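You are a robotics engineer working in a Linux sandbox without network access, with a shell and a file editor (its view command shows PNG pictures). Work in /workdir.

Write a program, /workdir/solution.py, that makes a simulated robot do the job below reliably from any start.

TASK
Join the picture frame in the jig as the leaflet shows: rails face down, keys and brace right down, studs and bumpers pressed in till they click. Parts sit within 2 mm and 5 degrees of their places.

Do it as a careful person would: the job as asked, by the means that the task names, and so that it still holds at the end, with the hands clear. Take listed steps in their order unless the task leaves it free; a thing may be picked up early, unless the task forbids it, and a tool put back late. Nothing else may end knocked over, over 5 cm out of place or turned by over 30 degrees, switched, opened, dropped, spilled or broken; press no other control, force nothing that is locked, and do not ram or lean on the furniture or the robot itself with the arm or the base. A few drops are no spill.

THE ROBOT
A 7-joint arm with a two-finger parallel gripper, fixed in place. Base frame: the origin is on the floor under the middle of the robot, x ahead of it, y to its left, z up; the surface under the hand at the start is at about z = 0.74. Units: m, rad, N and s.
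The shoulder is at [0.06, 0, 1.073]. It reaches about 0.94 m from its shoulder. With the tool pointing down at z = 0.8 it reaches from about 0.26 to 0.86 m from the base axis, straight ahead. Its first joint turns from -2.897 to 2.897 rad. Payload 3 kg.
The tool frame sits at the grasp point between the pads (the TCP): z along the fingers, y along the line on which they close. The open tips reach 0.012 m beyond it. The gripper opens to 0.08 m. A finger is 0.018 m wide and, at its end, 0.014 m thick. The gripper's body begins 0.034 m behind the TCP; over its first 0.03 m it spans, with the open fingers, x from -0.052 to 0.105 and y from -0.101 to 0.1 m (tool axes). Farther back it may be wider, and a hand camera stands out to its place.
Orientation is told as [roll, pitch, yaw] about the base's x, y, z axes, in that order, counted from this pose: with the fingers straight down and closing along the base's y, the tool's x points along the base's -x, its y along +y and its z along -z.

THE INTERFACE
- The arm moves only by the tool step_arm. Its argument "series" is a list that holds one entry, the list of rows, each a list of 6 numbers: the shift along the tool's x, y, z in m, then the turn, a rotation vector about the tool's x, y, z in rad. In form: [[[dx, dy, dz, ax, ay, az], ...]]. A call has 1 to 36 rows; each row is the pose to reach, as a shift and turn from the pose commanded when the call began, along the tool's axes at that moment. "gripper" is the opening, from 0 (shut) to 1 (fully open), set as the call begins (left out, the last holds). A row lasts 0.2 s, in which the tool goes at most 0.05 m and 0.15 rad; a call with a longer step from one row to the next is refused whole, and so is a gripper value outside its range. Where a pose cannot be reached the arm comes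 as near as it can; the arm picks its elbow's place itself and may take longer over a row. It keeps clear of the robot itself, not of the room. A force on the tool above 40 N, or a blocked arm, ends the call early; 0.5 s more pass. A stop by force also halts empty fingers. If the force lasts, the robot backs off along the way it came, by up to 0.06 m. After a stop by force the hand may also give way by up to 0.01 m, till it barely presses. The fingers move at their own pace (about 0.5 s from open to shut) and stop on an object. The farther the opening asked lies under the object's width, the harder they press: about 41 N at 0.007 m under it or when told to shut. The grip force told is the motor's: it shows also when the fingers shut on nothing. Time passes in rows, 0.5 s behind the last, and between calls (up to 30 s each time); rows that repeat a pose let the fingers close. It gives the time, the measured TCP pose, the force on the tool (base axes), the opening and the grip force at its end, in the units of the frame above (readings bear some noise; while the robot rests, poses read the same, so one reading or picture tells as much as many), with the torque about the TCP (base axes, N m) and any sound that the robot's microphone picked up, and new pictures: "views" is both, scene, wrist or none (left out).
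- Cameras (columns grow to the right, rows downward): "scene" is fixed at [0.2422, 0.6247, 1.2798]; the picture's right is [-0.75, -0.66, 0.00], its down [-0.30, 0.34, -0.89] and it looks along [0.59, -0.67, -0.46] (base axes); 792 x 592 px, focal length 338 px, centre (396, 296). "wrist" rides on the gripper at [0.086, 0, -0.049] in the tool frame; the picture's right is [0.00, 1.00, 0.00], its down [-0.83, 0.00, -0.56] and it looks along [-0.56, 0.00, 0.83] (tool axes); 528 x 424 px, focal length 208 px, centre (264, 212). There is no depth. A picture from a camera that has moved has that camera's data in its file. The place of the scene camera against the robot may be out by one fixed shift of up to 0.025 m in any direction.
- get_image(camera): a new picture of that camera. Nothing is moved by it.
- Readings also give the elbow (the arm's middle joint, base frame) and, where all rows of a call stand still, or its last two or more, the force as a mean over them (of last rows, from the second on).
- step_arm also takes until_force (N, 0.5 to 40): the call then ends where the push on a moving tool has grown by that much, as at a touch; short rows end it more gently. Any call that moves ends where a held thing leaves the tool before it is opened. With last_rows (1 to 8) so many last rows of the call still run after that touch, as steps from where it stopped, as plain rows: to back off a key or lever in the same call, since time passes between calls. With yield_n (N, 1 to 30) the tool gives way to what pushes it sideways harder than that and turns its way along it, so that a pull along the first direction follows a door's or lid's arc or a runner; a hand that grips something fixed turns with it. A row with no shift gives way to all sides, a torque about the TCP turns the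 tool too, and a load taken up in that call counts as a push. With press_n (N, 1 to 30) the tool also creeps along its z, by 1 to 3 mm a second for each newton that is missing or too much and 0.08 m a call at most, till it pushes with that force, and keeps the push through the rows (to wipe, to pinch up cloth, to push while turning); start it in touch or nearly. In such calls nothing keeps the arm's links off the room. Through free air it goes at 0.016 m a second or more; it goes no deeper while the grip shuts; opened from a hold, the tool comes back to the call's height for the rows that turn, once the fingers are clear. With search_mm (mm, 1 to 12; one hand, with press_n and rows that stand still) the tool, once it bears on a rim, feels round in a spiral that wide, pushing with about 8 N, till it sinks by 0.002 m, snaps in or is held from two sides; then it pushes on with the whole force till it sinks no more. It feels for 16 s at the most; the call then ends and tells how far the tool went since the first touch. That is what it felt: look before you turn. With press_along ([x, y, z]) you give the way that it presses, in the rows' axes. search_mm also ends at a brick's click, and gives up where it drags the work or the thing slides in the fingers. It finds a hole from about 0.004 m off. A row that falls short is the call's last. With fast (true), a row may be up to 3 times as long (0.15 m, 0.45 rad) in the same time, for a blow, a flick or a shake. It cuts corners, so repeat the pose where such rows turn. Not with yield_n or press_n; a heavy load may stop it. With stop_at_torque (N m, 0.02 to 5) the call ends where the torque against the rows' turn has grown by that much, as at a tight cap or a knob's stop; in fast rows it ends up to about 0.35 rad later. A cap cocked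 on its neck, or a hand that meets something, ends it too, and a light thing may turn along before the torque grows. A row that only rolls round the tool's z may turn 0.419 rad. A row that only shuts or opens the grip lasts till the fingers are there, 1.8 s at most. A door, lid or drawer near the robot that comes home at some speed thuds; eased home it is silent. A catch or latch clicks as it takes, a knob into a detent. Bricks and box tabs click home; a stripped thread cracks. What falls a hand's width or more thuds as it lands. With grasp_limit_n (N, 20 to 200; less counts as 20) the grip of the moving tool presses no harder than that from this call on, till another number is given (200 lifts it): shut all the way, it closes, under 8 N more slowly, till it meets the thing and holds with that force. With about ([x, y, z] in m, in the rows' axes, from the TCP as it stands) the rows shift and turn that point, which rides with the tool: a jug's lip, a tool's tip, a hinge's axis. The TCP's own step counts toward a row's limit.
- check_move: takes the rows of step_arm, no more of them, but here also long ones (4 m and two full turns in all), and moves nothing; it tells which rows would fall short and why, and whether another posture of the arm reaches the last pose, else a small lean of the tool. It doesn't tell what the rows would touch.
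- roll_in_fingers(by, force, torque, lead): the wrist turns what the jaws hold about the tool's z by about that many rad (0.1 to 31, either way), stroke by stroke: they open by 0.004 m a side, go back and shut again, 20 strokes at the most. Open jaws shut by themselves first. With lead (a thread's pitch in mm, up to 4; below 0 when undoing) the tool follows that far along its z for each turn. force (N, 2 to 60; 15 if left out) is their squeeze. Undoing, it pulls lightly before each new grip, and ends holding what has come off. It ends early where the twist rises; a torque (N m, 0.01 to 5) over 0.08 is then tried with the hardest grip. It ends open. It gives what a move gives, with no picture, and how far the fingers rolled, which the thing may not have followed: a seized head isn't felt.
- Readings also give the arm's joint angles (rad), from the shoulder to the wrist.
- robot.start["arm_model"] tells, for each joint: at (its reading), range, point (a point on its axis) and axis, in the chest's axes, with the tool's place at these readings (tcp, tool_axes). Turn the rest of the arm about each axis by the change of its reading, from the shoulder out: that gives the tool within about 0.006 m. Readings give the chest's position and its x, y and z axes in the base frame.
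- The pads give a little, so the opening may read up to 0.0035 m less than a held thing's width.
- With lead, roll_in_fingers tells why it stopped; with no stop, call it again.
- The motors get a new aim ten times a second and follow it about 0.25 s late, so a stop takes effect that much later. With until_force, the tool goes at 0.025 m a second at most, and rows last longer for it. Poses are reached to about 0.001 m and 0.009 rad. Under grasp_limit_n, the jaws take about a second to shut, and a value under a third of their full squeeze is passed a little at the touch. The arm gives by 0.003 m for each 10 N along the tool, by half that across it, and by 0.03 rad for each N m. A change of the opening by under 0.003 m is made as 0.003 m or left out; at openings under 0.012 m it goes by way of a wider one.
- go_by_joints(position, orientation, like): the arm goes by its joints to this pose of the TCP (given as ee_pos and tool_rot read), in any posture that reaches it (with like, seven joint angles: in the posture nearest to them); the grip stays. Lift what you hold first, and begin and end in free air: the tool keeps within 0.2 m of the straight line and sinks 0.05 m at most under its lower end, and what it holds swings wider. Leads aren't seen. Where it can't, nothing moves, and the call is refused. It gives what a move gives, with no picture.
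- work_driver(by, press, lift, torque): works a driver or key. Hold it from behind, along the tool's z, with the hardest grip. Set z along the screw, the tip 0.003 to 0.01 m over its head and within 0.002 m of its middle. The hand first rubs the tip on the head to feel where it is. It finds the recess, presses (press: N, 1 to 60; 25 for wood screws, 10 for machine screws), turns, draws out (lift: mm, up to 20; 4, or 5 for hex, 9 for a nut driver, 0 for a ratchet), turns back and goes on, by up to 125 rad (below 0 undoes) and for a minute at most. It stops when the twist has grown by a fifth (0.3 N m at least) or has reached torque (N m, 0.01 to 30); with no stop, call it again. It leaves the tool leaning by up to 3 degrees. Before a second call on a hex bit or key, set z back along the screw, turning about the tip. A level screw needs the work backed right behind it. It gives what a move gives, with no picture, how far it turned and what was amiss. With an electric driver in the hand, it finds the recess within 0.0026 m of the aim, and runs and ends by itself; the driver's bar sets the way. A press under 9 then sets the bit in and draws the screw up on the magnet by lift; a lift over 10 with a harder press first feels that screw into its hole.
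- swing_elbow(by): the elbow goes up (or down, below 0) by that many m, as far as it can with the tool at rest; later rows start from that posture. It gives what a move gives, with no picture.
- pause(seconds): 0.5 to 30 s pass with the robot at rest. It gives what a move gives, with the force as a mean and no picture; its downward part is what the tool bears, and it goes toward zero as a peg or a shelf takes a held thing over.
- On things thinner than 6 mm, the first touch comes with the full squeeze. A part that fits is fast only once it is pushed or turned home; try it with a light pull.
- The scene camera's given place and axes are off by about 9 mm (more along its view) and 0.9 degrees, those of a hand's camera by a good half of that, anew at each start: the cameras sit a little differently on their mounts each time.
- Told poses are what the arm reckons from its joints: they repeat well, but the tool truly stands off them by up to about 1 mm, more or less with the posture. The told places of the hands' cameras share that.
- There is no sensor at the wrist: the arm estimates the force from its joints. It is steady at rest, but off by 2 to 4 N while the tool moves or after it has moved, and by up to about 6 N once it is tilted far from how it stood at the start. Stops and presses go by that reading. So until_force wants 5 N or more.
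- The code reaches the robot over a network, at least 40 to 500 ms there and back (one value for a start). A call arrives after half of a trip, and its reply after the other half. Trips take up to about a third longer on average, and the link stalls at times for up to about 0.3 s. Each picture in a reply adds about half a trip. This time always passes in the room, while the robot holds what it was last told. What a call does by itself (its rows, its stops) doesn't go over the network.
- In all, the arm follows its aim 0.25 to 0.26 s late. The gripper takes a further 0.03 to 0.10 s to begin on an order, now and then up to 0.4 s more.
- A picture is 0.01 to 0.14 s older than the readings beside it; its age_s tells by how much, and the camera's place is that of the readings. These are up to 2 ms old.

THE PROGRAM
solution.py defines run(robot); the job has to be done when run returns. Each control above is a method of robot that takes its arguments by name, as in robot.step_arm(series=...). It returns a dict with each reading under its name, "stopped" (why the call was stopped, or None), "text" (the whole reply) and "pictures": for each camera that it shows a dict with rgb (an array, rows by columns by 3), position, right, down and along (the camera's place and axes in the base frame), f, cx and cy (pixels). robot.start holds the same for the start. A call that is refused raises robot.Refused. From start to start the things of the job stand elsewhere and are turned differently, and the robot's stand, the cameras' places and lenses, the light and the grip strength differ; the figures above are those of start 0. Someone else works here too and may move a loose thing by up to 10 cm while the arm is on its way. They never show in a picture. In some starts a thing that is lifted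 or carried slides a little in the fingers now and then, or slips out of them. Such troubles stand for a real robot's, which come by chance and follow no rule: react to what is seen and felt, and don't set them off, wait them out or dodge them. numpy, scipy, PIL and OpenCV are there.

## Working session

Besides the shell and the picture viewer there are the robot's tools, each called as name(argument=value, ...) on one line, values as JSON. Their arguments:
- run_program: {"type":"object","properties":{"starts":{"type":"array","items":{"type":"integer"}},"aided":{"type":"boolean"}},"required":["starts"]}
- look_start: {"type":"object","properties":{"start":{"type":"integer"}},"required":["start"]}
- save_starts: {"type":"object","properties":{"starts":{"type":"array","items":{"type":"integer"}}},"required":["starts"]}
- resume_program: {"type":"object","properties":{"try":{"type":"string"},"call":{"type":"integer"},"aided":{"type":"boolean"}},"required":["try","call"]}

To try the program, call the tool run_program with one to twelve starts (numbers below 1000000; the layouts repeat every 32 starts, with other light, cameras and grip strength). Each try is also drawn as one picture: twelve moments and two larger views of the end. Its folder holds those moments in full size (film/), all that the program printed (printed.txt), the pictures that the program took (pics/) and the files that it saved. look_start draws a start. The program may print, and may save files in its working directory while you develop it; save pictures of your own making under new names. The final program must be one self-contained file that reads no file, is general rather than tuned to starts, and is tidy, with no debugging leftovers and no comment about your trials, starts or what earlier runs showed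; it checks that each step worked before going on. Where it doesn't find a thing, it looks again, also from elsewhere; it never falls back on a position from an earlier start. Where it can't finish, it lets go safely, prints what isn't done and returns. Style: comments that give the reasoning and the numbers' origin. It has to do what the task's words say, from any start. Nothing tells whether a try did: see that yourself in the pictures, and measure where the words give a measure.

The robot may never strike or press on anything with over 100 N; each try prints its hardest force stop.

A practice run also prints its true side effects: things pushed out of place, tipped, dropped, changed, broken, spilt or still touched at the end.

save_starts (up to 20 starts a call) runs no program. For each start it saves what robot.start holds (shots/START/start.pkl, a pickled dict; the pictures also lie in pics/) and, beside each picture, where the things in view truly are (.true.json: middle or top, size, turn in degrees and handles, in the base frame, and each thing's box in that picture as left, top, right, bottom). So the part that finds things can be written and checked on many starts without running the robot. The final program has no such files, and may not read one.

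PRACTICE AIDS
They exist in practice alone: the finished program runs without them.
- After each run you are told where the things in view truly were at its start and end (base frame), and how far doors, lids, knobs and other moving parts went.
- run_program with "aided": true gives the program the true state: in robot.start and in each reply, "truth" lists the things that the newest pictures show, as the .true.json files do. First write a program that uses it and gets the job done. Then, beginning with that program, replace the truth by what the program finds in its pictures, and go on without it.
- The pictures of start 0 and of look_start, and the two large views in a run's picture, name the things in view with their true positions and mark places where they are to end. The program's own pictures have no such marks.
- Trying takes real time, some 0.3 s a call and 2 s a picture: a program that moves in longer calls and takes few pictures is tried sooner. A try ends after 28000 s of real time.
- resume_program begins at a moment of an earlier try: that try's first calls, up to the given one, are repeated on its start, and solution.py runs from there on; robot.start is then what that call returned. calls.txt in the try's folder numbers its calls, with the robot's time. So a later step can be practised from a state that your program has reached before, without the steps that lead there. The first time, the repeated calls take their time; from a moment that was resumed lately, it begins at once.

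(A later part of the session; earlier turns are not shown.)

```bash
cd /workdir && sed -n 1,420p solution.py
```

```text
"""Joins the picture frame in the jig, in the leaflet's order: long rails, short rails, keys,
brace, studs, bumpers.

The jig's red corners give the working frame and show how the camera truly sits on the hand.
Parts are found by fitting their edges to the pictures.  Each is then looked at closely, taken,
looked at again in the fingers, set in by touch, pressed home, and checked by touch and sight.
A step that goes wrong raises a Mishap, after which the part is looked for afresh.

Lengths are in mm, forces in N.  Poses are 4x4 matrices in the working frame: its origin lies on
the green board under the jig's middle, x runs along the jig's long side, y toward the leaflet.
"""
import itertools

import cv2
import numpy as np
from scipy import ndimage, optimize
from scipy.spatial.transform import Rotation

PI = np.pi
UP = np.array([0.0, 0.0, 1.0])


# ---------------------------------------------------------------- poses

def pose(x=0.0, y=0.0, z=0.0, turn=(0.0, 0.0, 0.0)):
    T = np.eye(4)
    T[:3, :3] = cv2.Rodrigues(np.array(turn, float))[0]
    T[:3, 3] = x, y, z
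    return T


def flat(x, y, z, yaw):
    return pose(x, y, z, (0, 0, yaw))


def pitched(angle):
    return pose(turn=(0, angle, 0))


def rolled(angle):
    return pose(turn=(angle, 0, 0))


def twist(T):
    """Shift and rotation vector of a pose."""
    return np.r_[T[:3, 3], Rotation.from_matrix(T[:3, :3]).as_rotvec()]


def untwist(t):
    return pose(*t[:3], t[3:6])


inv = np.linalg.inv


def apply(T, points):
    return np.asarray(points, float) @ T[:3, :3].T + T[:3, 3]


def raised(T, dz):
    return pose(z=dz) @ T


def heading(T):
    return np.arctan2(T[1, 0], T[0, 0])


def apart(A, B):
    """Horizontal distance between two poses."""
    return np.hypot(*(A[:2, 3] - B[:2, 3]))


def wrap(angle, low=-PI):
    return (angle - low) % (2 * PI) + low


def ramp(value, zero, one):
    return np.clip((value - zero) / (one - zero), 0, 1)


# ---------------------------------------------------------------- the parts

class Shape:
    """A union of prisms (anticlockwise outline, lower z, upper z) with points along its edges."""

    def __init__(self, prisms, holes=(), spacing=1.5):
        self.prisms = [(np.array(o, float), z0, z1) for o, z0, z1 in prisms]
        self.holes = list(holes)
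        self.corners = [np.vstack([np.c_[o, np.full(len(o), z)] for z in (z0, z1)])
                        for o, z0, z1 in self.prisms]
        self.vertices = np.vstack(self.corners)
        self.low, self.high = self.vertices.min(0), self.vertices.max(0)
        self.middle = np.array([0, 0, (self.low[2] + self.high[2]) / 2])
        self.long = self.high[0] > 50
        self.round = len(self.prisms[0][0]) == len(circle(1))
        rows = []
        for k, (outline, z0, z1) in enumerate(self.prisms):
            rows += self._edge_rows(outline, z0, z1, spacing, k == 0)
        for x, y in self.holes:
            rows += [r for r in self._edge_rows(circle(HOLE_R, 16)[::-1] + (x, y), -9, 0, 9, True)
                     if r[-1]]
        # Each point has its tangent, the normals of the two faces that meet there, and the
        # way across the second face.  `rim` marks the outline of the top face.
        self.points, self.tangents, self.normal, self.other, self.across, self.rim = (
            np.array(column) for column in zip(*rows))

    @staticmethod
    def _edge_rows(outline, z0, z1, spacing, is_top):
        ring = np.c_[outline, np.zeros(len(outline))]
        sides = np.roll(ring, -1, 0) - ring
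        lengths = np.linalg.norm(sides, axis=1)
        normals = np.cross(sides / lengths[:, None], UP)
        rows = []
        for i, (start, side, length) in enumerate(zip(ring, sides, lengths)):
            # Long straight sides get fewer points, so that the short ones count in a fit.
            count = int(np.clip(length / spacing - 1, 1, 6 + length / 6))
            for s in np.arange(1, count + 1) / (count + 1):
                for z, sign in ((z1, 1), (z0, -1)):
                    rows.append((start + s * side + z * UP, side / length, sign * UP, normals[i],
                                 -sign * (z1 - z0) * UP, is_top and sign > 0))
            count = int(np.clip((z1 - z0) / spacing - 1, 1, 5))
            for s in np.arange(1, count + 1) / (count + 1):
                rows.append((start + (z0 + s * (z1 - z0)) * UP, UP, normals[i - 1], normals[i],
                             0 * UP, False))
        return rows

    def paint(self, mask, k, uv):
        """Fills the region that prism k covers, given its corners' places in the mask."""
        uv, n = np.rint(np.clip(uv, -1e4, 1e4) * 16).astype(np.int32), len(self.prisms[k][0])
        if self.round:
            faces = [cv2.convexHull(uv)]
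        else:
            faces = [uv[:n], uv[n:]] + [uv[[i, (i + 1) % n, (i + 1) % n + n, i + n]] for i in range(n)]
        for face in faces:
            cv2.fillPoly(mask, [face], 255, shift=4)
        return mask

    def contains(self, points):
        found = np.zeros(points.shape[:-1], bool)
        for outline, z0, z1 in self.prisms:
            level = (points[..., 2] > z0) & (points[..., 2] < z1)
            x, y = points[level][:, :1], points[level][:, 1:2]
            (ax, ay), (bx, by) = outline.T, np.roll(outline, 1, 0).T
            crossed = ((ay > y) != (by > y)) & (x < ax + (y - ay) * (bx - ax) / (by - ay + 1e-12))
            found[level] |= crossed.sum(1) % 2 == 1
        return found


def circle(radius, count=20):
    angles = np.arange(count) * 2 * PI / count
    return radius * np.c_[np.cos(angles), np.sin(angles)]


def oblong(length, width, x=0.0, y=0.0):
    return np.array([(1, -1), (1, 1), (-1, 1), (-1, -1)]) * (length / 2, width / 2) + (x, y)


# All sizes are measured in calibrated pictures of the hand's camera.  A part's origin is the
# middle of the face that ends up on top.

def rail_shape(half, brace_pocket, holes):
    """Back up, y toward the middle of the frame: a back of 27 x 14 on a face of 32 x 7.

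    The pocket in each mitre takes half a key, with 0.3 mm of play all round.
    """
    along, inward = np.array([-1, 1]) / 2 ** 0.5, np.array([-1, -1]) / 2 ** 0.5
    neck = np.array([half - 16, 2.5])
    right = [(half, -13.5), neck - 3.3 * along, neck - 5.83 * along + 10.3 * inward,
             neck + 5.83 * along + 10.3 * inward, neck + 3.3 * along, (half - 27, 13.5)]
    if brace_pocket:
        right += [(6.35, 13.5), (9.35, 0.7)]
    right = np.array(right)
    face = [(half, -13.5), (half - 32, 18.5), (32 - half, 18.5), (-half, -13.5)]
    return Shape([(np.vstack([right, right[::-1] * (-1, 1)]), -14, 0), (face, -21, -14)], holes)


def corner_outline(sx, sy):
    """One of the jig's red angles, with legs of 52 x 10."""
    outline = np.array([(127.4, 97.4), (75.4, 97.4), (75.4, 87.4), (117.4, 87.4), (117.4, 45.4),
                        (127.4, 45.4)]) * (sx, sy)
    return outline[::sx * sy]


HOLE_R = 3.1
BRACE_END = np.array([(57.6, -11), (57.6, -6.05), (70.5, -9.05), (70.5, 9.05), (57.6, 6.05),
                      (57.6, 11)])
SHAPES = {
    "bottom rail": rail_shape(115, True, [(-62, 0), (62, 0)]),
    "plain rail": rail_shape(115, True, []),
    "short rail": rail_shape(85, False, [(0, 0)]),
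    "key": Shape([([(10, -5.5), (10, 5.5), (0, 3), (-10, 5.5), (-10, -5.5), (0, -3)], -14, 0)]),
    "brace": Shape([(np.vstack([BRACE_END, -BRACE_END]), -14, 0)]),
    "stud": Shape([(circle(7.8), -7.8, 0), (circle(4.4), -13.3, -7.8), (circle(7.8), -16, -13.3),
                   (circle(2.8, 12), -24.6, -16)]),
    "bumper": Shape([(circle(9), -11.6, 0), (circle(2.8, 12), -20.6, -11.6)]),
}
PARTS = tuple(SHAPES)
LONG_RAILS = ("plain rail", "bottom rail")
MATERIAL = {"key": "yellow", "stud": "yellow", "bumper": "white"}

# Heights over the green board.
TABLE_Z, PLATE_Z, CORNER_Z, FRAME_Z, HOLDER_Z = -9.0, 12.0, 21.0, 33.0, 14.0
BOARD = Shape([(oblong(880, 330, 0, 20), TABLE_Z, 0)], spacing=20)
CORNER_SIGNS = [(-1, -1), (1, -1), (1, 1), (-1, 1)]
CORNERS = [Shape([(corner_outline(*signs), PLATE_Z, CORNER_Z)], spacing=3) for signs in CORNER_SIGNS]
SHAPES["jig"] = Shape([corner.prisms[0] for corner in CORNERS] + [(oblong(270, 210), 0, PLATE_Z)],
                      spacing=3)
# The two holders for studs and bumpers, and the block for the keys.
BLOCKS = Shape([(oblong(90, 36, 235, -90), 0, HOLDER_Z), (oblong(90, 36, -240, -90), 0, HOLDER_Z),
                (oblong(60, 200, 385, -20), 0, 12)], spacing=99)
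HOLDER_HOLES = [(210, -90), (260, -90), (-215, -90), (-265, -90)]
# The leaflet is a wedge behind the jig: y of its foot, half its width, its slope, its height.
LEAFLET_Y, LEAFLET_X, LEAFLET_SLOPE, LEAFLET_Z = 192.0, 210.0, 1.4, 256.0
LEAFLET = np.array([(side * LEAFLET_X, y, z) for side in (-1, 1) for y, z in
                    ((LEAFLET_Y, TABLE_Z), (390, TABLE_Z), (380, LEAFLET_Z))])


def hand_boxes(opening):
    """Lower and upper corners of boxes round the fingers and the body, in the tool's frame.

    A finger ends 18 wide and 14 thick, 12 beyond the TCP, and thickens toward the body.
    """
    boxes = []
    for side in (-1, 1):
        for x, inner, outer, z0, z1 in ((9, 0, 14.5, -6, 12.3), (10, 4, 21, -16, -6),
                                        (10.5, 4, 27, -40, -16)):
            y0, y1 = sorted((side * (opening / 2 + inner), side * (opening / 2 + outer)))
            boxes.append(((-x, y0, z0), (x, y1, z1)))
    return np.array(boxes + [((-24, -101, -100), (24, 101, -34))], float)


def box_corners(low, high):
    return np.array(list(itertools.product(*zip(low, high))), float)


def box_points(low, high, spacing):
    """Points over the faces of a box."""
    grid = np.array(list(itertools.product(*(np.linspace(a, b, int(abs(b - a) / spacing) + 2)
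                                             for a, b in zip(low, high)))))
    return grid[np.any((grid == low) | (grid == high), 1)]


FINGER = np.vstack([box_points(low, high, spacing)
                    for (low, high), spacing in zip(hand_boxes(0)[3:6], (2.5, 5, 6))])
# The gripper's body, the housing behind it, the camera and the wrist.  The sizes are those
# given, with the corners that come down first on a tilted hand.
HAND_BODY = np.vstack([box_points(*box) for box in (
    ((-24, -101, -44), (24, 101, -34), 8), ((-52, -101, -60), (-24, 101, -45), 9),
    ((60, -16, -60), (97, 16, -49), 8), ((97, -16, -75), (106, 16, -60), 8),
    ((-55, -101, -100), (35, 101, -75), 25), ((-75, -75, -260), (75, 75, -120), 40))])


# ---------------------------------------------------------------- pictures

def camera_pose(picture):
    """The told pose of a picture's camera in the base frame."""
    u, _, v = np.linalg.svd(np.array([picture["right"], picture["down"], picture["along"]]).T)
    T = pose(*1e3 * np.array(picture["position"]))
    T[:3, :3] = u @ v
    return T


class View:
    """A picture with the pose of its camera and, for the hand's camera, of the tool."""

    def __init__(self, picture, camera, tool=None, opening=80.0, grey=None):
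        self.rgb = np.asarray(picture["rgb"], np.float32)
        self.f = picture["f"]
        self.centre = np.array([picture["cx"], picture["cy"]]) - 0.5    # counted from pixels' middles
        self.size = np.array(self.rgb.shape[1::-1])
        self.camera, self.tool, self.opening = camera, tool, opening
        self.grey = np.ones(3) if grey is None else grey
        self.load = None
        self._maps = {}

    @property
    def eye(self):
        return self.camera[:3, 3]

    def project(self, points):
        q = (points - self.eye) @ self.camera[:3, :3]
        return self.centre + self.f * q[..., :2] / np.maximum(q[..., 2:], 1.0)

    def sees(self, points, border=4):
        """Which points lie in the picture and are not behind the hand."""
        uv = self.project(points)
        seen = np.all((uv > border) & (uv < self.size - 1 - border), -1)
        seen &= (points - self.eye) @ self.camera[:3, 2] > 15
        if self.tool is not None:
            start = apply(inv(self.tool), self.eye)
            ray = apply(inv(self.tool), points) - start + 1e-9
            for low, high in hand_boxes(self.opening):
                a, b = (low - 1 - start) / ray, (high + 1 - start) / ray
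                enter, leave = np.minimum(a, b).max(-1), np.maximum(a, b).min(-1)
                seen &= (enter > leave) | (enter > 1) | (leave < 0)
        return seen

    def silhouette(self, shape, T):
        """Mask of the picture region that a part covers."""
        mask = np.zeros(self.rgb.shape[:2], np.uint8)
        for k, corners in enumerate(shape.corners):
            corners = apply(T, corners)
            if np.any((corners - self.eye) @ self.camera[:3, 2] > 15):
                shape.paint(mask, k, self.project(corners))
        return mask

    def clear(self):
        """Mask of the pixels that neither the hand nor what it holds covers."""
        if "clear" not in self._maps:
            mask = np.ones(self.rgb.shape[:2], np.uint8)
            if self.tool is not None:
                for low, high in hand_boxes(self.opening):
                    uv = self.project(apply(self.tool, box_corners(low - 1.5, high + 1.5)))
                    cv2.fillConvexPoly(mask, cv2.convexHull(np.int32(np.clip(uv, -1e4, 1e4))), 0)
            if self.load:
                mask[cv2.dilate(self.silhouette(*self.load), np.ones((9, 9))) > 0] = 0
            self._maps["clear"] = mask.astype(np.float32)
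        return self._maps["clear"]

    def tints(self):
        """Log ratios red/green and blue/green, which shade hardly alters, and log brightness.
        The light's cast is taken out by the jig's grey plate."""
        if "tints" not in self._maps:
            r, g, b = cv2.split(np.log(cv2.GaussianBlur(self.rgb, (0, 0), 0.6)
                                       / np.float32(self.grey) + 6))
            self._maps["tints"] = r - g, b - g, g
        return self._maps["tints"]

    def colour(self, name):
        """How surely each pixel shows this material, from 0 to 1.  The ramps lie in the gaps
        between the materials' tints."""
        if name not in self._maps:
            red, blue, _ = self.tints()
            if name == "red":
                # Glare turns it pink; wood is as red as that, but lacks blue.
                sure = ramp(red + 0.7 * blue, 0.2, 0.42) * ramp(red, 0.15, 0.3)
            elif name == "green":
                sure = ramp(red, -0.06, -0.15)
            elif name == "wood":
                sure = ramp(red - blue, 0.25, 0.42) * ramp(red, 0.65, 0.5) * ramp(blue, -0.9, -0.7)
            elif name == "yellow":
                # Brass also has pale glints and mirrors the green board; wood is redder than both.
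                pale = ramp(-blue - red, 0.25, 0.4) * ramp(red, -0.2, -0.1) * ramp(blue, -0.3, -0.4)
                sure = np.maximum(ramp(blue, -0.55, -0.75) * ramp(red, 0.8, 0.6), pale)
            else:
                sure = ramp(red, -0.1, -0.03) * ramp(red - blue, 0.4, 0.28)
            self._maps[name] = np.float32(sure)
        return self._maps[name]

    def bright_spots(self):
        """White things on the grey table differ from it only in being lighter than around."""
        light = self.tints()[2]
        width = 2 * int(16 * self.f / self.eye[2]) + 1      # 32 mm, more than a bumper
        above = cv2.morphologyEx(light, cv2.MORPH_TOPHAT, np.ones((width, width), np.uint8))
        return np.float32(ramp(above, 0.04, 0.2)) * self.colour("white")

    def edge_distances(self):
        """For each of eight edge directions, every pixel's distance to the nearest such edge."""
        if "edges" not in self._maps:
            image = np.log(cv2.GaussianBlur(self.rgb, (0, 0), 0.9) + 25)
            dx, dy = (cv2.Sobel(image, -1, *way, scale=1000 / 8) for way in ((1, 0), (0, 1)))
            strongest = np.argmax(dx ** 2 + dy ** 2, 2)[..., None]
            dx, dy = (np.take_along_axis(d, strongest, 2)[..., 0] for d in (dx, dy))
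            # Steps of about 2 % a pixel stand out from the grain.
            edges = cv2.Canny(np.int16(dx), np.int16(dy), 13, 24, L2gradient=True) > 0
            angle = np.arctan2(dy, dx)
            self._maps["edges"] = np.array([cv2.distanceTransform(
                np.uint8(~edges | (np.abs(np.sin(angle - k * PI / 8)) > 0.42)), cv2.DIST_L2, 3)
                for k in range(8)])
        return self._maps["edges"]

    def from_above(self, image, area, z, cell):
        """An image laid out on the plane at height z over (x0, y0, x1, y1), with its valid part."""
        x, y = np.meshgrid(np.arange(area[0], area[2], cell), np.arange(area[1], area[3], cell))
        points = np.dstack([x, y, np.full(x.shape, z)])
        uv = np.float32(self.project(points))
        valid = cv2.remap(self.clear(), uv, None, cv2.INTER_NEAREST)
        valid *= (points - self.eye) @ self.camera[:3, 2] > 15
        return cv2.remap(image, uv, None, cv2.INTER_LINEAR) * valid, valid

    def edge_normals(self, points, tangents):
        along = self.project(points + 0.1 * tangents) - self.project(points)
        return along[:, ::-1] * (1, -1) / (np.linalg.norm(along, axis=1, keepdims=True) + 1e-12)

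    def visible_edges(self, shape, T, rim_only, held=False):
        """Indices of the edge points of a part that show as single clean edges."""
        local_eye = apply(inv(T), self.eye)
        ray = local_eye - shape.points
        ray /= np.linalg.norm(ray, axis=1, keepdims=True)
        first, second = (ray * shape.normal).sum(1) > 0, (ray * shape.other).sum(1) > 0
        # Where both faces show, the second must be wide enough to tell its two edges apart.
        span = np.abs((np.cross(shape.across, shape.tangents) * ray).sum(1))
        span *= self.f / np.linalg.norm(local_eye - shape.points, axis=1)
        good = (first != second) | (first & second & (span > 3.5))
        if rim_only:
            good &= shape.rim
        index = np.flatnonzero(good)
        index = index[self.sees(apply(T, shape.points[index]))]
        if self.load and not held:
            u, v = np.int32(np.rint(self.project(apply(T, shape.points[index])))).T
            index = index[self.clear()[v, u] > 0]
        if not rim_only:
            start = shape.points[index] + 0.2 * (shape.normal[index] + shape.other[index])
            march = start[:, None] + ray[index, None] * np.array([1, 2.5, 5, 8, 12, 17, 24])[:, None]
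            index = index[~shape.contains(march).any(1)]
        return index

    def find_edges(self, points, tangents, reach):
        """The strongest colour step within `reach` pixels across each projected edge point.

        Returns where it lies, the edge's normal in the picture, and a weight (0: no edge).
        """
        uv, normal = self.project(points), self.edge_normals(points, tangents)
        along = normal[:, ::-1] * (-1, 1)
        steps = np.arange(-reach - 1.5, reach + 1.51, 0.25)
        line = uv[:, None] + steps[:, None] * normal[:, None]
        profile = sum(cv2.remap(self.rgb, np.float32(line + k * along[:, None]), None,
                                cv2.INTER_CUBIC, borderMode=cv2.BORDER_REPLICATE)
                      for k in (-1, 0, 1)) / 3
        slope = 4 * np.linalg.norm(ndimage.gaussian_filter1d(profile, 2.0, axis=1, order=1), axis=2)
```

run_program(starts=[122,123,124,125,126,127,128,129,130,131,132,133], aided=false)

```text
start 122: the program ran to its end; ended at 736 s after 315 calls; force stops 1, the hardest at 40 N; side effects: none; picture: runs/031_start122/film.png
truly, at the start (base frame, m): bottom rail middle [0.343, 0.701, 0.759], turned -132.0 degrees; plain rail middle [0.374, 0.651, 0.759], turned 45.0 degrees; short rail middle [0.455, 0.627, 0.759], turned 45.0 degrees; short rail middle [0.777, 0.319, 0.759], turned 45.0 degrees; dovetail key middle [0.795, 0.067, 0.768], turned -45.0 degrees; dovetail key middle [0.831, 0.103, 0.768], turned -45.0 degrees; dovetail key middle [0.866, 0.138, 0.768], turned -45.0 degrees; dovetail key middle [0.901, 0.174, 0.768], turned -45.0 degrees; pine brace middle [0.841, 0.255, 0.756], turned -45.0 degrees; hanging stud middle [0.524, 0.22, 0.748],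 turned -18.0 degrees; rubber bumper middle [0.278, 0.522, 0.759], turned -72.0 degrees; hanging stud middle [0.66, 0.113, 0.748], turned -148.0 degrees; rubber bumper middle [0.322, 0.489, 0.759], turned 118.0 degrees
truly, at the end (base frame, m): bottom rail middle [0.542, 0.358, 0.771], turned -45.0 degrees; plain rail middle [0.64, 0.456, 0.771], turned 135.0 degrees; short rail middle [0.521, 0.476, 0.771], turned -135.0 degrees; short rail middle [0.661, 0.337, 0.771], turned 45.0 degrees; dovetail key middle [0.612, 0.288, 0.775], turned 1.0 degrees; dovetail key middle [0.472, 0.428, 0.775], turned -92.0 degrees; dovetail key middle [0.57, 0.525, 0.775], turned 0.0 degrees; dovetail key middle [0.71, 0.386, 0.775], turned -93.0 degrees; pine brace middle [0.591, 0.406, 0.775], turned 135.0 degrees; hanging stud middle [0.519, 0.478, 0.786], turned 134.0 degrees; rubber bumper middle [0.584, 0.312, 0.784], turned -104.0 degrees; hanging stud middle [0.663, 0.335, 0.786], turned -51.0 degrees; rubber bumper middle [0.496, 0.4, 0.784], turned 118.0 degrees; corner jig middle [0.591, 0.407, 0.759], turned -45.0 degrees; green work board middle [0.604, 0.421, 0.751], turned -45.0 degrees; joining leaflet middle [0.795, 0.612, 0.873], turned -45.0 degrees

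start 123: the program ran to its end; ended at 687 s after 318 calls; force stops 0; side effects: none; picture: runs/031_start123/film.png
truly, at the start (base frame, m): bottom rail middle [0.689, 0.324, 0.759], turned -168.0 degrees; plain rail middle [0.675, 0.246, 0.759], turned 0.0 degrees; short rail middle [0.715, 0.171, 0.759], turned 0.0 degrees; short rail middle [0.725, -0.274, 0.759], turned 0.0 degrees; dovetail key middle [0.56, -0.465, 0.768], turned -90.0 degrees; dovetail key middle [0.61, -0.465, 0.768], turned -90.0 degrees; dovetail key middle [0.66, -0.465, 0.768], turned -90.0 degrees; dovetail key middle [0.71, -0.465, 0.768], turned -90.0 degrees; pine brace middle [0.783, -0.396, 0.756], turned 157.0 degrees; hanging stud middle [0.534, -0.34, 0.757], turned 8.0 degrees; rubber bumper middle [0.48, 0.187, 0.75], turned -135.0 degrees; hanging stud middle [0.54, -0.375, 0.757], turned 125.0 degrees; rubber bumper middle [0.494, 0.093, 0.75], turned 23.0 degrees
truly, at the end (base frame, m): bottom rail middle [0.586, -0.08, 0.771], turned -90.0 degrees; plain rail middle [0.725, -0.08, 0.771], turned 90.0 degrees; short rail middle [0.655, 0.019, 0.771], turned -180.0 degrees; short rail middle [0.655, -0.179, 0.771], turned 0.0 degrees; dovetail key middle [0.586, 0.019, 0.775], turned -136.0 degrees; dovetail key middle [0.586, -0.18, 0.775], turned -45.0 degrees; dovetail key middle [0.724, 0.019, 0.775], turned -45.0 degrees; dovetail key middle [0.724, -0.179, 0.775], turned 43.0 degrees; pine brace middle [0.655, -0.08, 0.775], turned 90.0 degrees; hanging stud middle [0.655, 0.022, 0.786], turned 75.0 degrees; rubber bumper middle [0.583, -0.142, 0.784], turned -179.0 degrees; hanging stud middle [0.655, -0.182, 0.786], turned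 -117.0 degrees; rubber bumper middle [0.583, -0.018, 0.784], turned 9.0 degrees; corner jig middle [0.655, -0.08, 0.759], turned -90.0 degrees; green work board middle [0.675, -0.08, 0.751], turned -90.0 degrees; joining leaflet middle [0.945, -0.08, 0.873], turned -90.0 degrees

start 124: the program ran to its end; ended at 1197 s after 500 calls; force stops 0; side effects: none; picture: runs/031_start124/film.png
truly, at the start (base frame, m): bottom rail middle [0.185, 0.784, 0.758], turned 22.0 degrees; plain rail middle [0.303, 0.722, 0.759], turned 45.0 degrees; short rail middle [0.423, 0.708, 0.759], turned 80.0 degrees; short rail middle [0.706, 0.39, 0.759], turned 45.0 degrees; dovetail key middle [0.725, 0.138, 0.768], turned -45.0 degrees; dovetail key middle [0.76, 0.174, 0.768], turned -45.0 degrees; dovetail key middle [0.795, 0.209, 0.768], turned -45.0 degrees; dovetail key middle [0.831, 0.244, 0.768], turned -45.0 degrees; pine brace middle [0.771, 0.326, 0.756], turned -45.0 degrees; hanging stud middle [0.5, 0.215, 0.748], turned 161.0 degrees; rubber bumper middle [0.219, 0.553, 0.75], turned -60.0 degrees; hanging stud middle [0.64, 0.104, 0.748], turned 60.0 degrees; rubber bumper middle [0.242, 0.515, 0.75], turned 174.0 degrees; corner jig middle [0.52, 0.478, 0.759], turned -45.0 degrees; green work board middle [0.534, 0.492, 0.751], turned -45.0 degrees
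truly, at the end (base frame, m): bottom rail middle [0.471, 0.429, 0.771], turned -45.0 degrees; plain rail middle [0.568, 0.527, 0.771], turned 135.0 degrees; short rail middle [0.449, 0.548, 0.771], turned -135.0 degrees; short rail middle [0.589, 0.407, 0.771], turned 45.0 degrees; dovetail key middle [0.401, 0.499, 0.775], turned -90.0 degrees; dovetail key middle [0.54, 0.359, 0.775], turned 0.0 degrees; dovetail key middle [0.498, 0.597, 0.775], turned 2.0 degrees; dovetail key middle [0.638, 0.457, 0.775], turned -93.0 degrees; pine brace middle [0.519, 0.478, 0.775], turned -45.0 degrees; hanging stud middle [0.447, 0.55, 0.786], turned 127.0 degrees; rubber bumper middle [0.512, 0.383, 0.792], turned 145.0 degrees; hanging stud middle [0.591, 0.405, 0.786], turned 15.0 degrees; rubber bumper middle [0.425, 0.471, 0.784], turned 158.0 degrees; corner jig middle [0.52, 0.478, 0.759], turned -45.0 degrees; green work board middle [0.534, 0.492, 0.751], turned -45.0 degrees; joining leaflet middle [0.715, 0.694, 0.873], turned -45.0 degrees
Trying again: the bumper is not where it was.
Trying again: the bumper does not sit right.
Trying again: the bumper does not sit right.
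Trying again: there is no room or reach for taking the bumper.
Trying again: there is no room or reach for taking the bumper.
Trying again: there is no room or reach for taking the bumper.
Trying again: there is no room or reach for taking the bumper.
Trying again: there is no room or reach for taking the bumper.
Trying again: there is no room or reach for taking the bumper.
Trying again: there is no room or reach for taking the bumper.
Trying again: there is no room or reach for taking the bumper.
Trying again: there is no room or reach for taking the bumper.
Trying again: there is no room or reach for taking the bumper.
Trying again: the bumper is not where it was.
Giving up: the bumper would not go in.  Not done: bumper

start 125: the program ran to its end; ended at 715 s after 332 calls; force stops 0; side effects: none; picture: runs/031_start125/film.png
truly, at the start (base frame, m): bottom rail middle [0.675, 0.271, 0.759], turned 0.0 degrees; plain rail middle [0.675, 0.196, 0.759], turned 0.0 degrees; short rail middle [0.715, 0.121, 0.759], turned 0.0 degrees; short rail middle [0.725, -0.324, 0.759], turned 0.0 degrees; dovetail key middle [0.56, -0.515, 0.768], turned -90.0 degrees; dovetail key middle [0.61, -0.515, 0.768], turned -90.0 degrees; dovetail key middle [0.66, -0.515, 0.768], turned -90.0 degrees; dovetail key middle [0.71, -0.515, 0.768], turned -90.0 degrees; pine brace middle [0.766, -0.43, 0.756], turned 131.0 degrees; hanging stud middle [0.535, -0.392, 0.757], turned -139.0 degrees; rubber bumper middle [0.532, 0.149, 0.759], turned 59.0 degrees; hanging stud middle [0.55, -0.464, 0.757], turned -61.0 degrees; rubber bumper middle [0.5, 0.079, 0.75], turned 104.0 degrees
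truly, at the end (base frame, m): bottom rail middle [0.586, -0.13, 0.771], turned -90.0 degrees; plain rail middle [0.725, -0.13, 0.771], turned 90.0 degrees; short rail middle [0.655, -0.031, 0.771], turned 180.0 degrees; short rail middle [0.655, -0.229, 0.771], turned 0.0 degrees; dovetail key middle [0.586, -0.031, 0.775], turned -136.0 degrees; dovetail key middle [0.586, -0.229, 0.775], turned -46.0 degrees; dovetail key middle [0.724, -0.031, 0.775], turned -45.0 degrees; dovetail key middle [0.724, -0.229, 0.775], turned 45.0 degrees; pine brace middle [0.655, -0.13, 0.775], turned 90.0 degrees; hanging stud middle [0.655, -0.028, 0.786], turned -9.0 degrees; rubber bumper middle [0.584, -0.192, 0.784], turned 59.0 degrees; hanging stud middle [0.655, -0.232, 0.786], turned -97.0 degrees; rubber bumper middle [0.584, -0.068, 0.784], turned 90.0 degrees; corner jig middle [0.655, -0.13, 0.759], turned -90.0 degrees; green work board middle [0.675, -0.13, 0.751], turned -90.0 degrees; joining leaflet middle [0.952, -0.14, 0.873], turned -90.0 degrees

start 126: the program ran to its end; ended at 834 s after 350 calls; force stops 0; side effects: none; picture: runs/031_start126/film.png
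truly, at the start (base frame, m): bottom rail middle [0.582, 0.404, 0.759], turned -29.0 degrees; plain rail middle [0.625, 0.296, 0.759], turned 0.0 degrees; short rail middle [0.677, 0.199, 0.759], turned 172.0 degrees; short rail middle [0.675, -0.224, 0.759], turned 0.0 degrees; dovetail key middle [0.51, -0.415, 0.768], turned -90.0 degrees; dovetail key middle [0.56, -0.415, 0.768], turned -90.0 degrees; dovetail key middle [0.61, -0.415, 0.768], turned -90.0 degrees; dovetail key middle [0.66, -0.415, 0.768], turned -90.0 degrees; pine brace middle [0.679, -0.332, 0.756], turned 94.0 degrees; hanging stud middle [0.438, -0.196, 0.748], turned 94.0 degrees; rubber bumper middle [0.515, 0.235, 0.764], turned -90.0 degrees; hanging stud middle [0.419, -0.331, 0.748], turned -62.0 degrees; rubber bumper middle [0.428, 0.144, 0.75], turned -48.0 degrees; corner jig middle [0.605, -0.03, 0.759], turned -90.0 degrees; green work board middle [0.625, -0.03, 0.751], turned -90.0 degrees
truly, at the end (base frame, m): bottom rail middle [0.537, -0.03, 0.771], turned -90.0 degrees; plain rail middle [0.675, -0.03, 0.771], turned 90.0 degrees; short rail middle [0.605, 0.069, 0.771], turned 180.0 degrees; short rail middle [0.606, -0.129, 0.771], turned 0.0 degrees; dovetail key middle [0.537, 0.069, 0.775], turned -133.0 degrees; dovetail key middle [0.537, -0.129, 0.775], turned -45.0 degrees; dovetail key middle [0.674, 0.069, 0.775], turned -43.0 degrees; dovetail key middle [0.675, -0.129, 0.775], turned -133.0 degrees; pine brace middle [0.606, -0.03, 0.775], turned 90.0 degrees; hanging stud middle [0.605, 0.072, 0.786], turned -26.0 degrees; rubber bumper middle [0.534, -0.092, 0.784], turned -135.0 degrees; hanging stud middle [0.606, -0.132, 0.786], turned -67.0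 degrees; rubber bumper middle [0.534, 0.032, 0.784], turned -79.0 degrees; corner jig middle [0.605, -0.03, 0.759], turned -90.0 degrees; green work board middle [0.625, -0.03, 0.751], turned -90.0 degrees; joining leaflet middle [0.895, -0.03, 0.873], turned -90.0 degrees
Trying again: the part slipped out of the fingers.
Trying again: the part slipped out of the fingers.

start 127: the program ran to its end; ended at 730 s after 312 calls; force stops 0; side effects: none; picture: runs/031_start127/film.png
truly, at the start (base frame, m): bottom rail middle [0.625, 0.571, 0.759], turned 0.0 degrees; plain rail middle [0.625, 0.496, 0.759], turned 0.0 degrees; short rail middle [0.695, 0.419, 0.759], turned 165.0 degrees; short rail middle [0.675, -0.024, 0.759], turned 0.0 degrees; dovetail key middle [0.51, -0.215, 0.768], turned -90.0 degrees; dovetail key middle [0.56, -0.215, 0.768], turned -90.0 degrees; dovetail key middle [0.61, -0.215, 0.768], turned -90.0 degrees; dovetail key middle [0.66, -0.215, 0.768], turned -90.0 degrees; pine brace middle [0.741, -0.164, 0.756], turned 31.0 degrees; hanging stud middle [0.489, -0.016, 0.757], turned 64.0 degrees; rubber bumper middle [0.515, 0.435, 0.764], turned -90.0 degrees; hanging stud middle [0.536, -0.172, 0.757], turned -90.0 degrees; rubber bumper middle [0.514, 0.356, 0.759], turned -19.0 degrees
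truly, at the end (base frame, m): bottom rail middle [0.536, 0.171, 0.771], turned -90.0 degrees; plain rail middle [0.674, 0.17, 0.771], turned 90.0 degrees; short rail middle [0.606, 0.269, 0.771], turned 180.0 degrees; short rail middle [0.605, 0.071, 0.771], turned 0.0 degrees; dovetail key middle [0.537, 0.27, 0.775], turned 45.0 degrees; dovetail key middle [0.536, 0.071, 0.775], turned -47.0 degrees; dovetail key middle [0.675, 0.269, 0.775], turned -45.0 degrees; dovetail key middle [0.674, 0.071, 0.775], turned -135.0 degrees; pine brace middle [0.605, 0.17, 0.775], turned 90.0 degrees; hanging stud middle [0.606, 0.272, 0.786], turned 82.0 degrees; rubber bumper middle [0.534, 0.109, 0.784], turned -119.0 degrees; hanging stud middle [0.605, 0.068, 0.786], turned -77.0 degrees; rubber bumper middle [0.534, 0.233, 0.784], turned 11.0 degrees; corner jig middle [0.605, 0.17, 0.759], turned -90.0 degrees; green work board middle [0.625, 0.17, 0.751], turned -90.0 degrees; joining leaflet middle [0.895, 0.17, 0.873], turned -90.0 degrees

start 128: the program ran to its end; ended at 619 s after 303 calls; force stops 0; side effects: none; picture: runs/031_start128/film.png
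truly, at the start (base frame, m): bottom rail middle [0.699, 0.373, 0.759], turned 166.0 degrees; plain rail middle [0.675, 0.296, 0.759], turned 0.0 degrees; short rail middle [0.737, 0.232, 0.759], turned 167.0 degrees; short rail middle [0.725, -0.224, 0.759], turned 0.0 degrees; dovetail key middle [0.56, -0.415, 0.768], turned -90.0 degrees; dovetail key middle [0.61, -0.415, 0.768], turned -90.0 degrees; dovetail key middle [0.66, -0.415, 0.768], turned -90.0 degrees; dovetail key middle [0.71, -0.415, 0.768], turned -90.0 degrees; pine brace middle [0.757, -0.314, 0.756], turned -108.0 degrees; hanging stud middle [0.486, -0.264, 0.748], turned -115.0 degrees; rubber bumper middle [0.511, 0.253, 0.759], turned -38.0 degrees; hanging stud middle [0.586, -0.345, 0.757], turned 119.0 degrees; rubber bumper middle [0.493, 0.129, 0.75], turned -118.0 degrees; corner jig middle [0.655, -0.03, 0.759], turned -90.0 degrees; green work board middle [0.675, -0.03, 0.751], turned -90.0 degrees
truly, at the end (base frame, m): bottom rail middle [0.586, -0.03, 0.771], turned -90.0 degrees; plain rail middle [0.724, -0.03, 0.771], turned 90.0 degrees; short rail middle [0.655, 0.069, 0.771], turned 180.0 degrees; short rail middle [0.655, -0.129, 0.771], turned 0.0 degrees; dovetail key middle [0.586, -0.129, 0.775], turned -46.0 degrees; dovetail key middle [0.586, 0.069, 0.775], turned -136.0 degrees; dovetail key middle [0.724, 0.069, 0.775], turned -45.0 degrees; dovetail key middle [0.724, -0.129, 0.775], turned -135.0 degrees; pine brace middle [0.655, -0.03, 0.775], turned -90.0 degrees; hanging stud middle [0.655, 0.072, 0.786], turned 70.0 degrees; rubber bumper middle [0.584, -0.092, 0.784], turned -83.0 degrees; hanging stud middle [0.655, -0.132, 0.786], turned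 -97.0 degrees; rubber bumper middle [0.584, 0.032, 0.784], turned -134.0 degrees; corner jig middle [0.655, -0.03, 0.759], turned -90.0 degrees; green work board middle [0.675, -0.03, 0.751], turned -90.0 degrees; joining leaflet middle [0.945, -0.03, 0.873], turned -90.0 degrees

start 129: the program ran to its end; ended at 659 s after 302 calls; force stops 0; side effects: none; picture: runs/031_start129/film.png
truly, at the start (base frame, m): bottom rail middle [0.183, 0.814, 0.759], turned 56.0 degrees; plain rail middle [0.268, 0.757, 0.759], turned 45.0 degrees; short rail middle [0.349, 0.733, 0.759], turned 45.0 degrees; short rail middle [0.671, 0.425, 0.759], turned 45.0 degrees; dovetail key middle [0.689, 0.173, 0.768], turned -45.0 degrees; dovetail key middle [0.725, 0.209, 0.768], turned -45.0 degrees; dovetail key middle [0.76, 0.244, 0.768], turned -45.0 degrees; dovetail key middle [0.795, 0.279, 0.768], turned -45.0 degrees; pine brace middle [0.735, 0.361, 0.756], turned -45.0 degrees; hanging stud middle [0.494, 0.312, 0.757], turned -77.0 degrees; rubber bumper middle [0.149, 0.603, 0.75], turned 73.0 degrees; hanging stud middle [0.603, 0.197, 0.757], turned 103.0 degrees; rubber bumper middle [0.219, 0.526, 0.75], turned -144.0 degrees
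truly, at the end (base frame, m): bottom rail middle [0.435, 0.464, 0.771], turned -45.0 degrees; plain rail middle [0.534, 0.562, 0.771], turned 135.0 degrees; short rail middle [0.415, 0.583, 0.771], turned -135.0 degrees; short rail middle [0.554, 0.443, 0.771], turned 45.0 degrees; dovetail key middle [0.505, 0.394, 0.775], turned 1.0 degrees; dovetail key middle [0.365, 0.534, 0.775], turned -93.0 degrees; dovetail key middle [0.464, 0.632, 0.775], turned 0.0 degrees; dovetail key middle [0.603, 0.492, 0.775], turned -92.0 degrees; pine brace middle [0.484, 0.513, 0.775], turned -45.0 degrees; hanging stud middle [0.413, 0.585, 0.786], turned 139.0 degrees; rubber bumper middle [0.477, 0.419, 0.784], turned 29.0 degrees; hanging stud middle [0.556, 0.441, 0.786], turned -53.0 degrees; rubber bumper middle [0.39, 0.506, 0.784], turned 144.0 degrees; corner jig middle [0.484, 0.513, 0.759], turned -45.0 degrees; green work board middle [0.499, 0.527, 0.751], turned -45.0 degrees; joining leaflet middle [0.689, 0.718, 0.873], turned -45.0 degrees

start 130: the program ran to its end; ended at 710 s after 295 calls; force stops 1, the hardest at 40 N; side effects: none; picture: runs/031_start130/film.png
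truly, at the start (base frame, m): bottom rail middle [0.675, 0.371, 0.759], turned 0.0 degrees; plain rail middle [0.673, 0.323, 0.759], turned 0.0 degrees; short rail middle [0.715, 0.221, 0.759], turned 0.0 degrees; short rail middle [0.725, -0.224, 0.759], turned 0.0 degrees; dovetail key middle [0.56, -0.415, 0.768], turned -90.0 degrees; dovetail key middle [0.61, -0.415, 0.768], turned -90.0 degrees; dovetail key middle [0.66, -0.415, 0.768], turned -90.0 degrees; dovetail key middle [0.71, -0.415, 0.768], turned -90.0 degrees; pine brace middle [0.814, -0.361, 0.756], turned -50.0 degrees; hanging stud middle [0.564, -0.209, 0.757], turned 41.0 degrees; rubber bumper middle [0.463, 0.22, 0.75], turned 169.0 degrees; hanging stud middle [0.565, -0.29, 0.766], turned -90.0 degrees; rubber bumper middle [0.465, 0.141, 0.75], turned 154.0 degrees
truly, at the end (base frame, m): bottom rail middle [0.586, -0.031, 0.771], turned -90.0 degrees; plain rail middle [0.725, -0.031, 0.771], turned 90.0 degrees; short rail middle [0.655, 0.069, 0.771], turned 180.0 degrees; short rail middle [0.655, -0.13, 0.771], turned 0.0 degrees; dovetail key middle [0.586, 0.069, 0.775], turned -133.0 degrees; dovetail key middle [0.586, -0.129, 0.775], turned -44.0 degrees; dovetail key middle [0.725, 0.068, 0.775], turned -44.0 degrees; dovetail key middle [0.724, -0.13, 0.775], turned -138.0 degrees; pine brace middle [0.656, -0.031, 0.775], turned 90.0 degrees; hanging stud middle [0.655, 0.072, 0.786], turned 53.0 degrees; rubber bumper middle [0.584, -0.093, 0.784], turned 135.0 degrees; hanging stud middle [0.655, -0.132, 0.786], turned -75.0 degrees; rubber bumper middle [0.584, 0.031, 0.784], turned 139.0 degrees; corner jig middle [0.655, -0.03, 0.759], turned -90.0 degrees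; green work board middle [0.675, -0.03, 0.751], turned -90.0 degrees; joining leaflet middle [0.946, -0.026, 0.873], turned -90.0 degrees
Trying again: the key is not where it was.

start 131: the program ran to its end; ended at 727 s after 319 calls; force stops 0; side effects: none; picture: runs/031_start131/film.png
truly, at the start (base frame, m): bottom rail middle [0.675, 0.471, 0.759], turned 0.0 degrees; plain rail middle [0.675, 0.396, 0.759], turned 0.0 degrees; short rail middle [0.715, 0.321, 0.759], turned 0.0 degrees; short rail middle [0.725, -0.124, 0.759], turned 0.0 degrees; dovetail key middle [0.56, -0.315, 0.768], turned -90.0 degrees; dovetail key middle [0.61, -0.315, 0.768], turned -90.0 degrees; dovetail key middle [0.66, -0.315, 0.768], turned -90.0 degrees; dovetail key middle [0.71, -0.315, 0.768], turned -90.0 degrees; pine brace middle [0.721, -0.246, 0.756], turned 91.0 degrees; hanging stud middle [0.468, -0.12, 0.748], turned -169.0 degrees; rubber bumper middle [0.522, 0.335, 0.759], turned 150.0 degrees; hanging stud middle [0.485, -0.168, 0.748], turned -122.0 degrees; rubber bumper middle [0.553, 0.246, 0.759], turned -134.0 degrees; corner jig middle [0.655, 0.07, 0.759], turned -90.0 degrees; green work board middle [0.675, 0.07, 0.751], turned -90.0 degrees
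truly, at the end (base frame, m): bottom rail middle [0.587, 0.07, 0.771], turned -90.0 degrees; plain rail middle [0.725, 0.07, 0.771], turned 90.0 degrees; short rail middle [0.656, 0.169, 0.771], turned 180.0 degrees; short rail middle [0.655, -0.029, 0.771], turned 0.0 degrees; dovetail key middle [0.587, 0.169, 0.775], turned -135.0 degrees; dovetail key middle [0.586, -0.029, 0.775], turned -47.0 degrees; dovetail key middle [0.725, 0.169, 0.775], turned -48.0 degrees; dovetail key middle [0.724, -0.029, 0.775], turned -135.0 degrees; pine brace middle [0.656, 0.07, 0.775], turned 89.0 degrees; hanging stud middle [0.656, 0.172, 0.786], turned -21.0 degrees; rubber bumper middle [0.584, 0.008, 0.784], turned 151.0 degrees; hanging stud middle [0.655, -0.032, 0.786], turned -98.0 degrees; rubber bumper middle [0.584, 0.132, 0.784], turned -178.0 degrees; corner jig middle [0.655, 0.07, 0.759], turned -90.0 degrees; green work board middle [0.675, 0.07, 0.751], turned -90.0 degrees; joining leaflet middle [0.945, 0.07, 0.873], turned -90.0 degrees
Trying again: the part slipped out of the fingers.

start 132: the program ran to its end; ended at 642 s after 310 calls; force stops 0; side effects: none; picture: runs/031_start132/film.png
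truly, at the start (base frame, m): bottom rail middle [0.25, 0.775, 0.759], turned 45.0 degrees; plain rail middle [0.303, 0.722, 0.759], turned 45.0 degrees; short rail middle [0.399, 0.705, 0.759], turned -126.0 degrees; short rail middle [0.706, 0.39, 0.759], turned 45.0 degrees; dovetail key middle [0.725, 0.138, 0.768], turned -45.0 degrees; dovetail key middle [0.76, 0.174, 0.768], turned -45.0 degrees; dovetail key middle [0.795, 0.209, 0.768], turned -45.0 degrees; dovetail key middle [0.831, 0.244, 0.768], turned -45.0 degrees; pine brace middle [0.86, 0.317, 0.756], turned 78.0 degrees; hanging stud middle [0.573, 0.281, 0.757], turned 79.0 degrees; rubber bumper middle [0.259, 0.552, 0.759], turned -69.0 degrees; hanging stud middle [0.697, 0.178, 0.757], turned 115.0 degrees; rubber bumper middle [0.343, 0.465, 0.759], turned 28.0 degrees
truly, at the end (base frame, m): bottom rail middle [0.471, 0.429, 0.771], turned -45.0 degrees; plain rail middle [0.569, 0.526, 0.771], turned 135.0 degrees; short rail middle [0.449, 0.548, 0.771], turned -135.0 degrees; short rail middle [0.59, 0.408, 0.771], turned 45.0 degrees; dovetail key middle [0.4, 0.499, 0.775], turned -92.0 degrees; dovetail key middle [0.541, 0.359, 0.775], turned -1.0 degrees; dovetail key middle [0.498, 0.596, 0.775], turned -1.0 degrees; dovetail key middle [0.639, 0.456, 0.775], turned -90.0 degrees; pine brace middle [0.519, 0.478, 0.775], turned -45.0 degrees; hanging stud middle [0.448, 0.55, 0.786], turned 130.0 degrees; rubber bumper middle [0.513, 0.384, 0.784], turned -69.0 degrees; hanging stud middle [0.592, 0.406, 0.786], turned -93.0 degrees; rubber bumper middle [0.425, 0.471, 0.784], turned 28.0 degrees; corner jig middle [0.52, 0.478, 0.759], turned -45.0 degrees; green work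 board middle [0.534, 0.492, 0.751], turned -45.0 degrees; joining leaflet middle [0.724, 0.682, 0.873], turned -45.0 degrees

start 133: the program ran to its end; ended at 764 s after 322 calls; force stops 1, the hardest at 40 N; side effects: none; picture: runs/031_start133/film.png
truly, at the start (base frame, m): bottom rail middle [0.227, 0.779, 0.759], turned 22.0 degrees; plain rail middle [0.303, 0.722, 0.759], turned 45.0 degrees; short rail middle [0.385, 0.697, 0.759], turned 45.0 degrees; short rail middle [0.706, 0.39, 0.759], turned 45.0 degrees; dovetail key middle [0.725, 0.138, 0.768], turned -45.0 degrees; dovetail key middle [0.76, 0.173, 0.768], turned -45.0 degrees; dovetail key middle [0.795, 0.209, 0.768], turned -45.0 degrees; dovetail key middle [0.831, 0.244, 0.768], turned -45.0 degrees; pine brace middle [0.779, 0.318, 0.756], turned 76.0 degrees; hanging stud middle [0.583, 0.236, 0.757], turned -107.0 degrees; rubber bumper middle [0.238, 0.586, 0.759], turned -168.0 degrees; hanging stud middle [0.629, 0.2, 0.757], turned -147.0 degrees; rubber bumper middle [0.237, 0.503, 0.75], turned 108.0 degrees
truly, at the end (base frame, m): bottom rail middle [0.472, 0.428, 0.771], turned -45.0 degrees; plain rail middle [0.569, 0.526, 0.771], turned 135.0 degrees; short rail middle [0.45, 0.547, 0.771], turned -135.0 degrees; short rail middle [0.59, 0.407, 0.771], turned 45.0 degrees; dovetail key middle [0.542, 0.358, 0.775], turned 1.0 degrees; dovetail key middle [0.401, 0.499, 0.775], turned -89.0 degrees; dovetail key middle [0.499, 0.596, 0.775], turned 180.0 degrees; dovetail key middle [0.639, 0.456, 0.775], turned -90.0 degrees; pine brace middle [0.52, 0.477, 0.775], turned 135.0 degrees; hanging stud middle [0.448, 0.549, 0.786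], turned 126.0 degrees; rubber bumper middle [0.514, 0.383, 0.784], turned -152.0 degrees; hanging stud middle [0.592, 0.405, 0.786], turned -35.0 degrees; rubber bumper middle [0.426, 0.47, 0.784], turned 89.0 degrees; corner jig middle [0.52, 0.477, 0.759], turned -45.0 degrees; green work board middle [0.534, 0.491, 0.751], turned -45.0 degrees; joining leaflet middle [0.725, 0.682, 0.873], turned -45.0 degrees
Trying again: the part slipped out of the fingers.
```

```bash
cd /workdir && cp solution.py solution_final_v1.py && ls runs/031_start124 runs/031_start124/pics | head -40; cat runs/031_start124/printed.txt; sed -n 285,400p runs/031_start124/calls.txt | cut -c1-220
```

```text
runs/031_start124:
calls.txt
film
film.png
pics
printed.txt
solution.py

runs/031_start124/pics:
000_scene.json
000_scene.png
000_wrist.json
000_wrist.png
001_wrist.json
001_wrist.png
003_wrist.json
003_wrist.png
004_wrist.json
004_wrist.png
005_wrist.json
005_wrist.png
007_wrist.json
007_wrist.png
008_wrist.json
008_wrist.png
010_wrist.json
010_wrist.png
011_wrist.json
011_wrist.png
013_wrist.json
013_wrist.png
018_wrist.json
018_wrist.png
020_wrist.json
020_wrist.png
021_wrist.json
021_wrist.png
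022_wrist.json
022_wrist.png
024_wrist.json
Trying again: the bumper is not where it was.
Trying again: the bumper does not sit right.
Trying again: the bumper does not sit right.
Trying again: there is no room or reach for taking the bumper.
Trying again: there is no room or reach for taking the bumper.
Trying again: there is no room or reach for taking the bumper.
Trying again: there is no room or reach for taking the bumper.
Trying again: there is no room or reach for taking the bumper.
Trying again: there is no room or reach for taking the bumper.
Trying again: there is no room or reach for taking the bumper.
Trying again: there is no room or reach for taking the bumper.
Trying again: there is no room or reach for taking the bumper.
Trying again: there is no room or reach for taking the bumper.
Trying again: the bumper is not where it was.
Giving up: the bumper would not go in.  Not done: bumper
285 590.5 s step_arm
286 592.8 s step_arm
287 594.4 s step_arm
288 595.7 s step_arm
289 597.9 s step_arm
290 599.5 s step_arm
291 605.2 s step_arm
292 612.0 s step_arm
293 614.1 s step_arm
294 619.1 s step_arm
295 621.3 s step_arm
296 622.9 s step_arm
297 624.4 s step_arm
298 628.4 s step_arm
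299 629.5 s step_arm
300 630.7 s step_arm
301 631.9 s step_arm
302 632.8 s step_arm
303 633.8 s step_arm
304 634.8 s step_arm
305 636.5 s step_arm
306 638.0 s step_arm
307 639.2 s step_arm
308 640.4 s step_arm
309 642.6 s step_arm
310 644.1 s step_arm
311 645.4 s step_arm
312 646.9 s step_arm
313 649.1 s step_arm
314 650.5 s step_arm
315 652.3 s step_arm
316 654.1 s step_arm
317 655.9 s step_arm
318 657.5 s step_arm
319 663.0 s step_arm
320 664.5 s step_arm
321 666.2 s step_arm
322 667.5 s step_arm
323 675.9 s step_arm
324 677.5 s step_arm
325 679.3 s step_arm
326 682.5 s step_arm
327 684.5 s step_arm
328 686.2 s step_arm
329 694.3 s step_arm
330 697.5 s step_arm
331 699.3 s step_arm
332 702.7 s step_arm
333 706.3 s step_arm
334 708.1 s step_arm
335 712.1 s step_arm
336 714.7 s step_arm
337 718.4 s step_arm
338 719.5 s step_arm
339 720.8 s step_arm
340 722.5 s go_by_joints
341 724.2 s step_arm
342 725.6 s step_arm
343 734.9 s step_arm
344 736.5 s step_arm
345 738.4 s step_arm
346 741.6 s step_arm
347 743.6 s step_arm
348 745.2 s step_arm
349 754.4 s step_arm
350 757.6 s step_arm
351 759.4 s step_arm
352 762.8 s step_arm
353 766.4 s step_arm
354 768.2 s step_arm
355 772.3 s step_arm
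356 775.0 s step_arm
357 780.2 s step_arm
358 781.7 s step_arm
359 783.5 s step_arm
360 785.0 s step_arm
361 794.2 s step_arm
362 795.8 s step_arm
363 797.6 s step_arm
364 800.8 s step_arm
365 802.9 s step_arm
366 804.5 s step_arm
367 814.2 s step_arm
368 817.4 s step_arm
369 819.2 s step_arm
370 822.6 s step_arm
371 826.2 s step_arm
372 828.1 s step_arm
373 832.1 s step_arm
374 834.7 s step_arm
375 839.8 s step_arm
376 841.4 s step_arm
377 842.5 s step_arm
378 844.2 s go_by_joints
379 846.0 s step_arm
380 847.6 s step_arm
381 850.3 s step_arm
382 851.7 s step_arm
383 861.0 s step_arm
384 862.7 s step_arm
385 864.7 s step_arm
386 867.7 s step_arm
387 869.7 s step_arm
388 871.3 s step_arm
389 880.0 s step_arm
390 883.3 s step_arm
391 885.1 s step_arm
392 888.5 s step_arm
393 892.1 s step_arm
394 893.9 s step_arm
395 897.9 s step_arm
396 900.5 s step_arm
397 905.5 s step_arm
398 906.9 s step_arm
399 908.6 s step_arm
400 910.0 s step_arm
```

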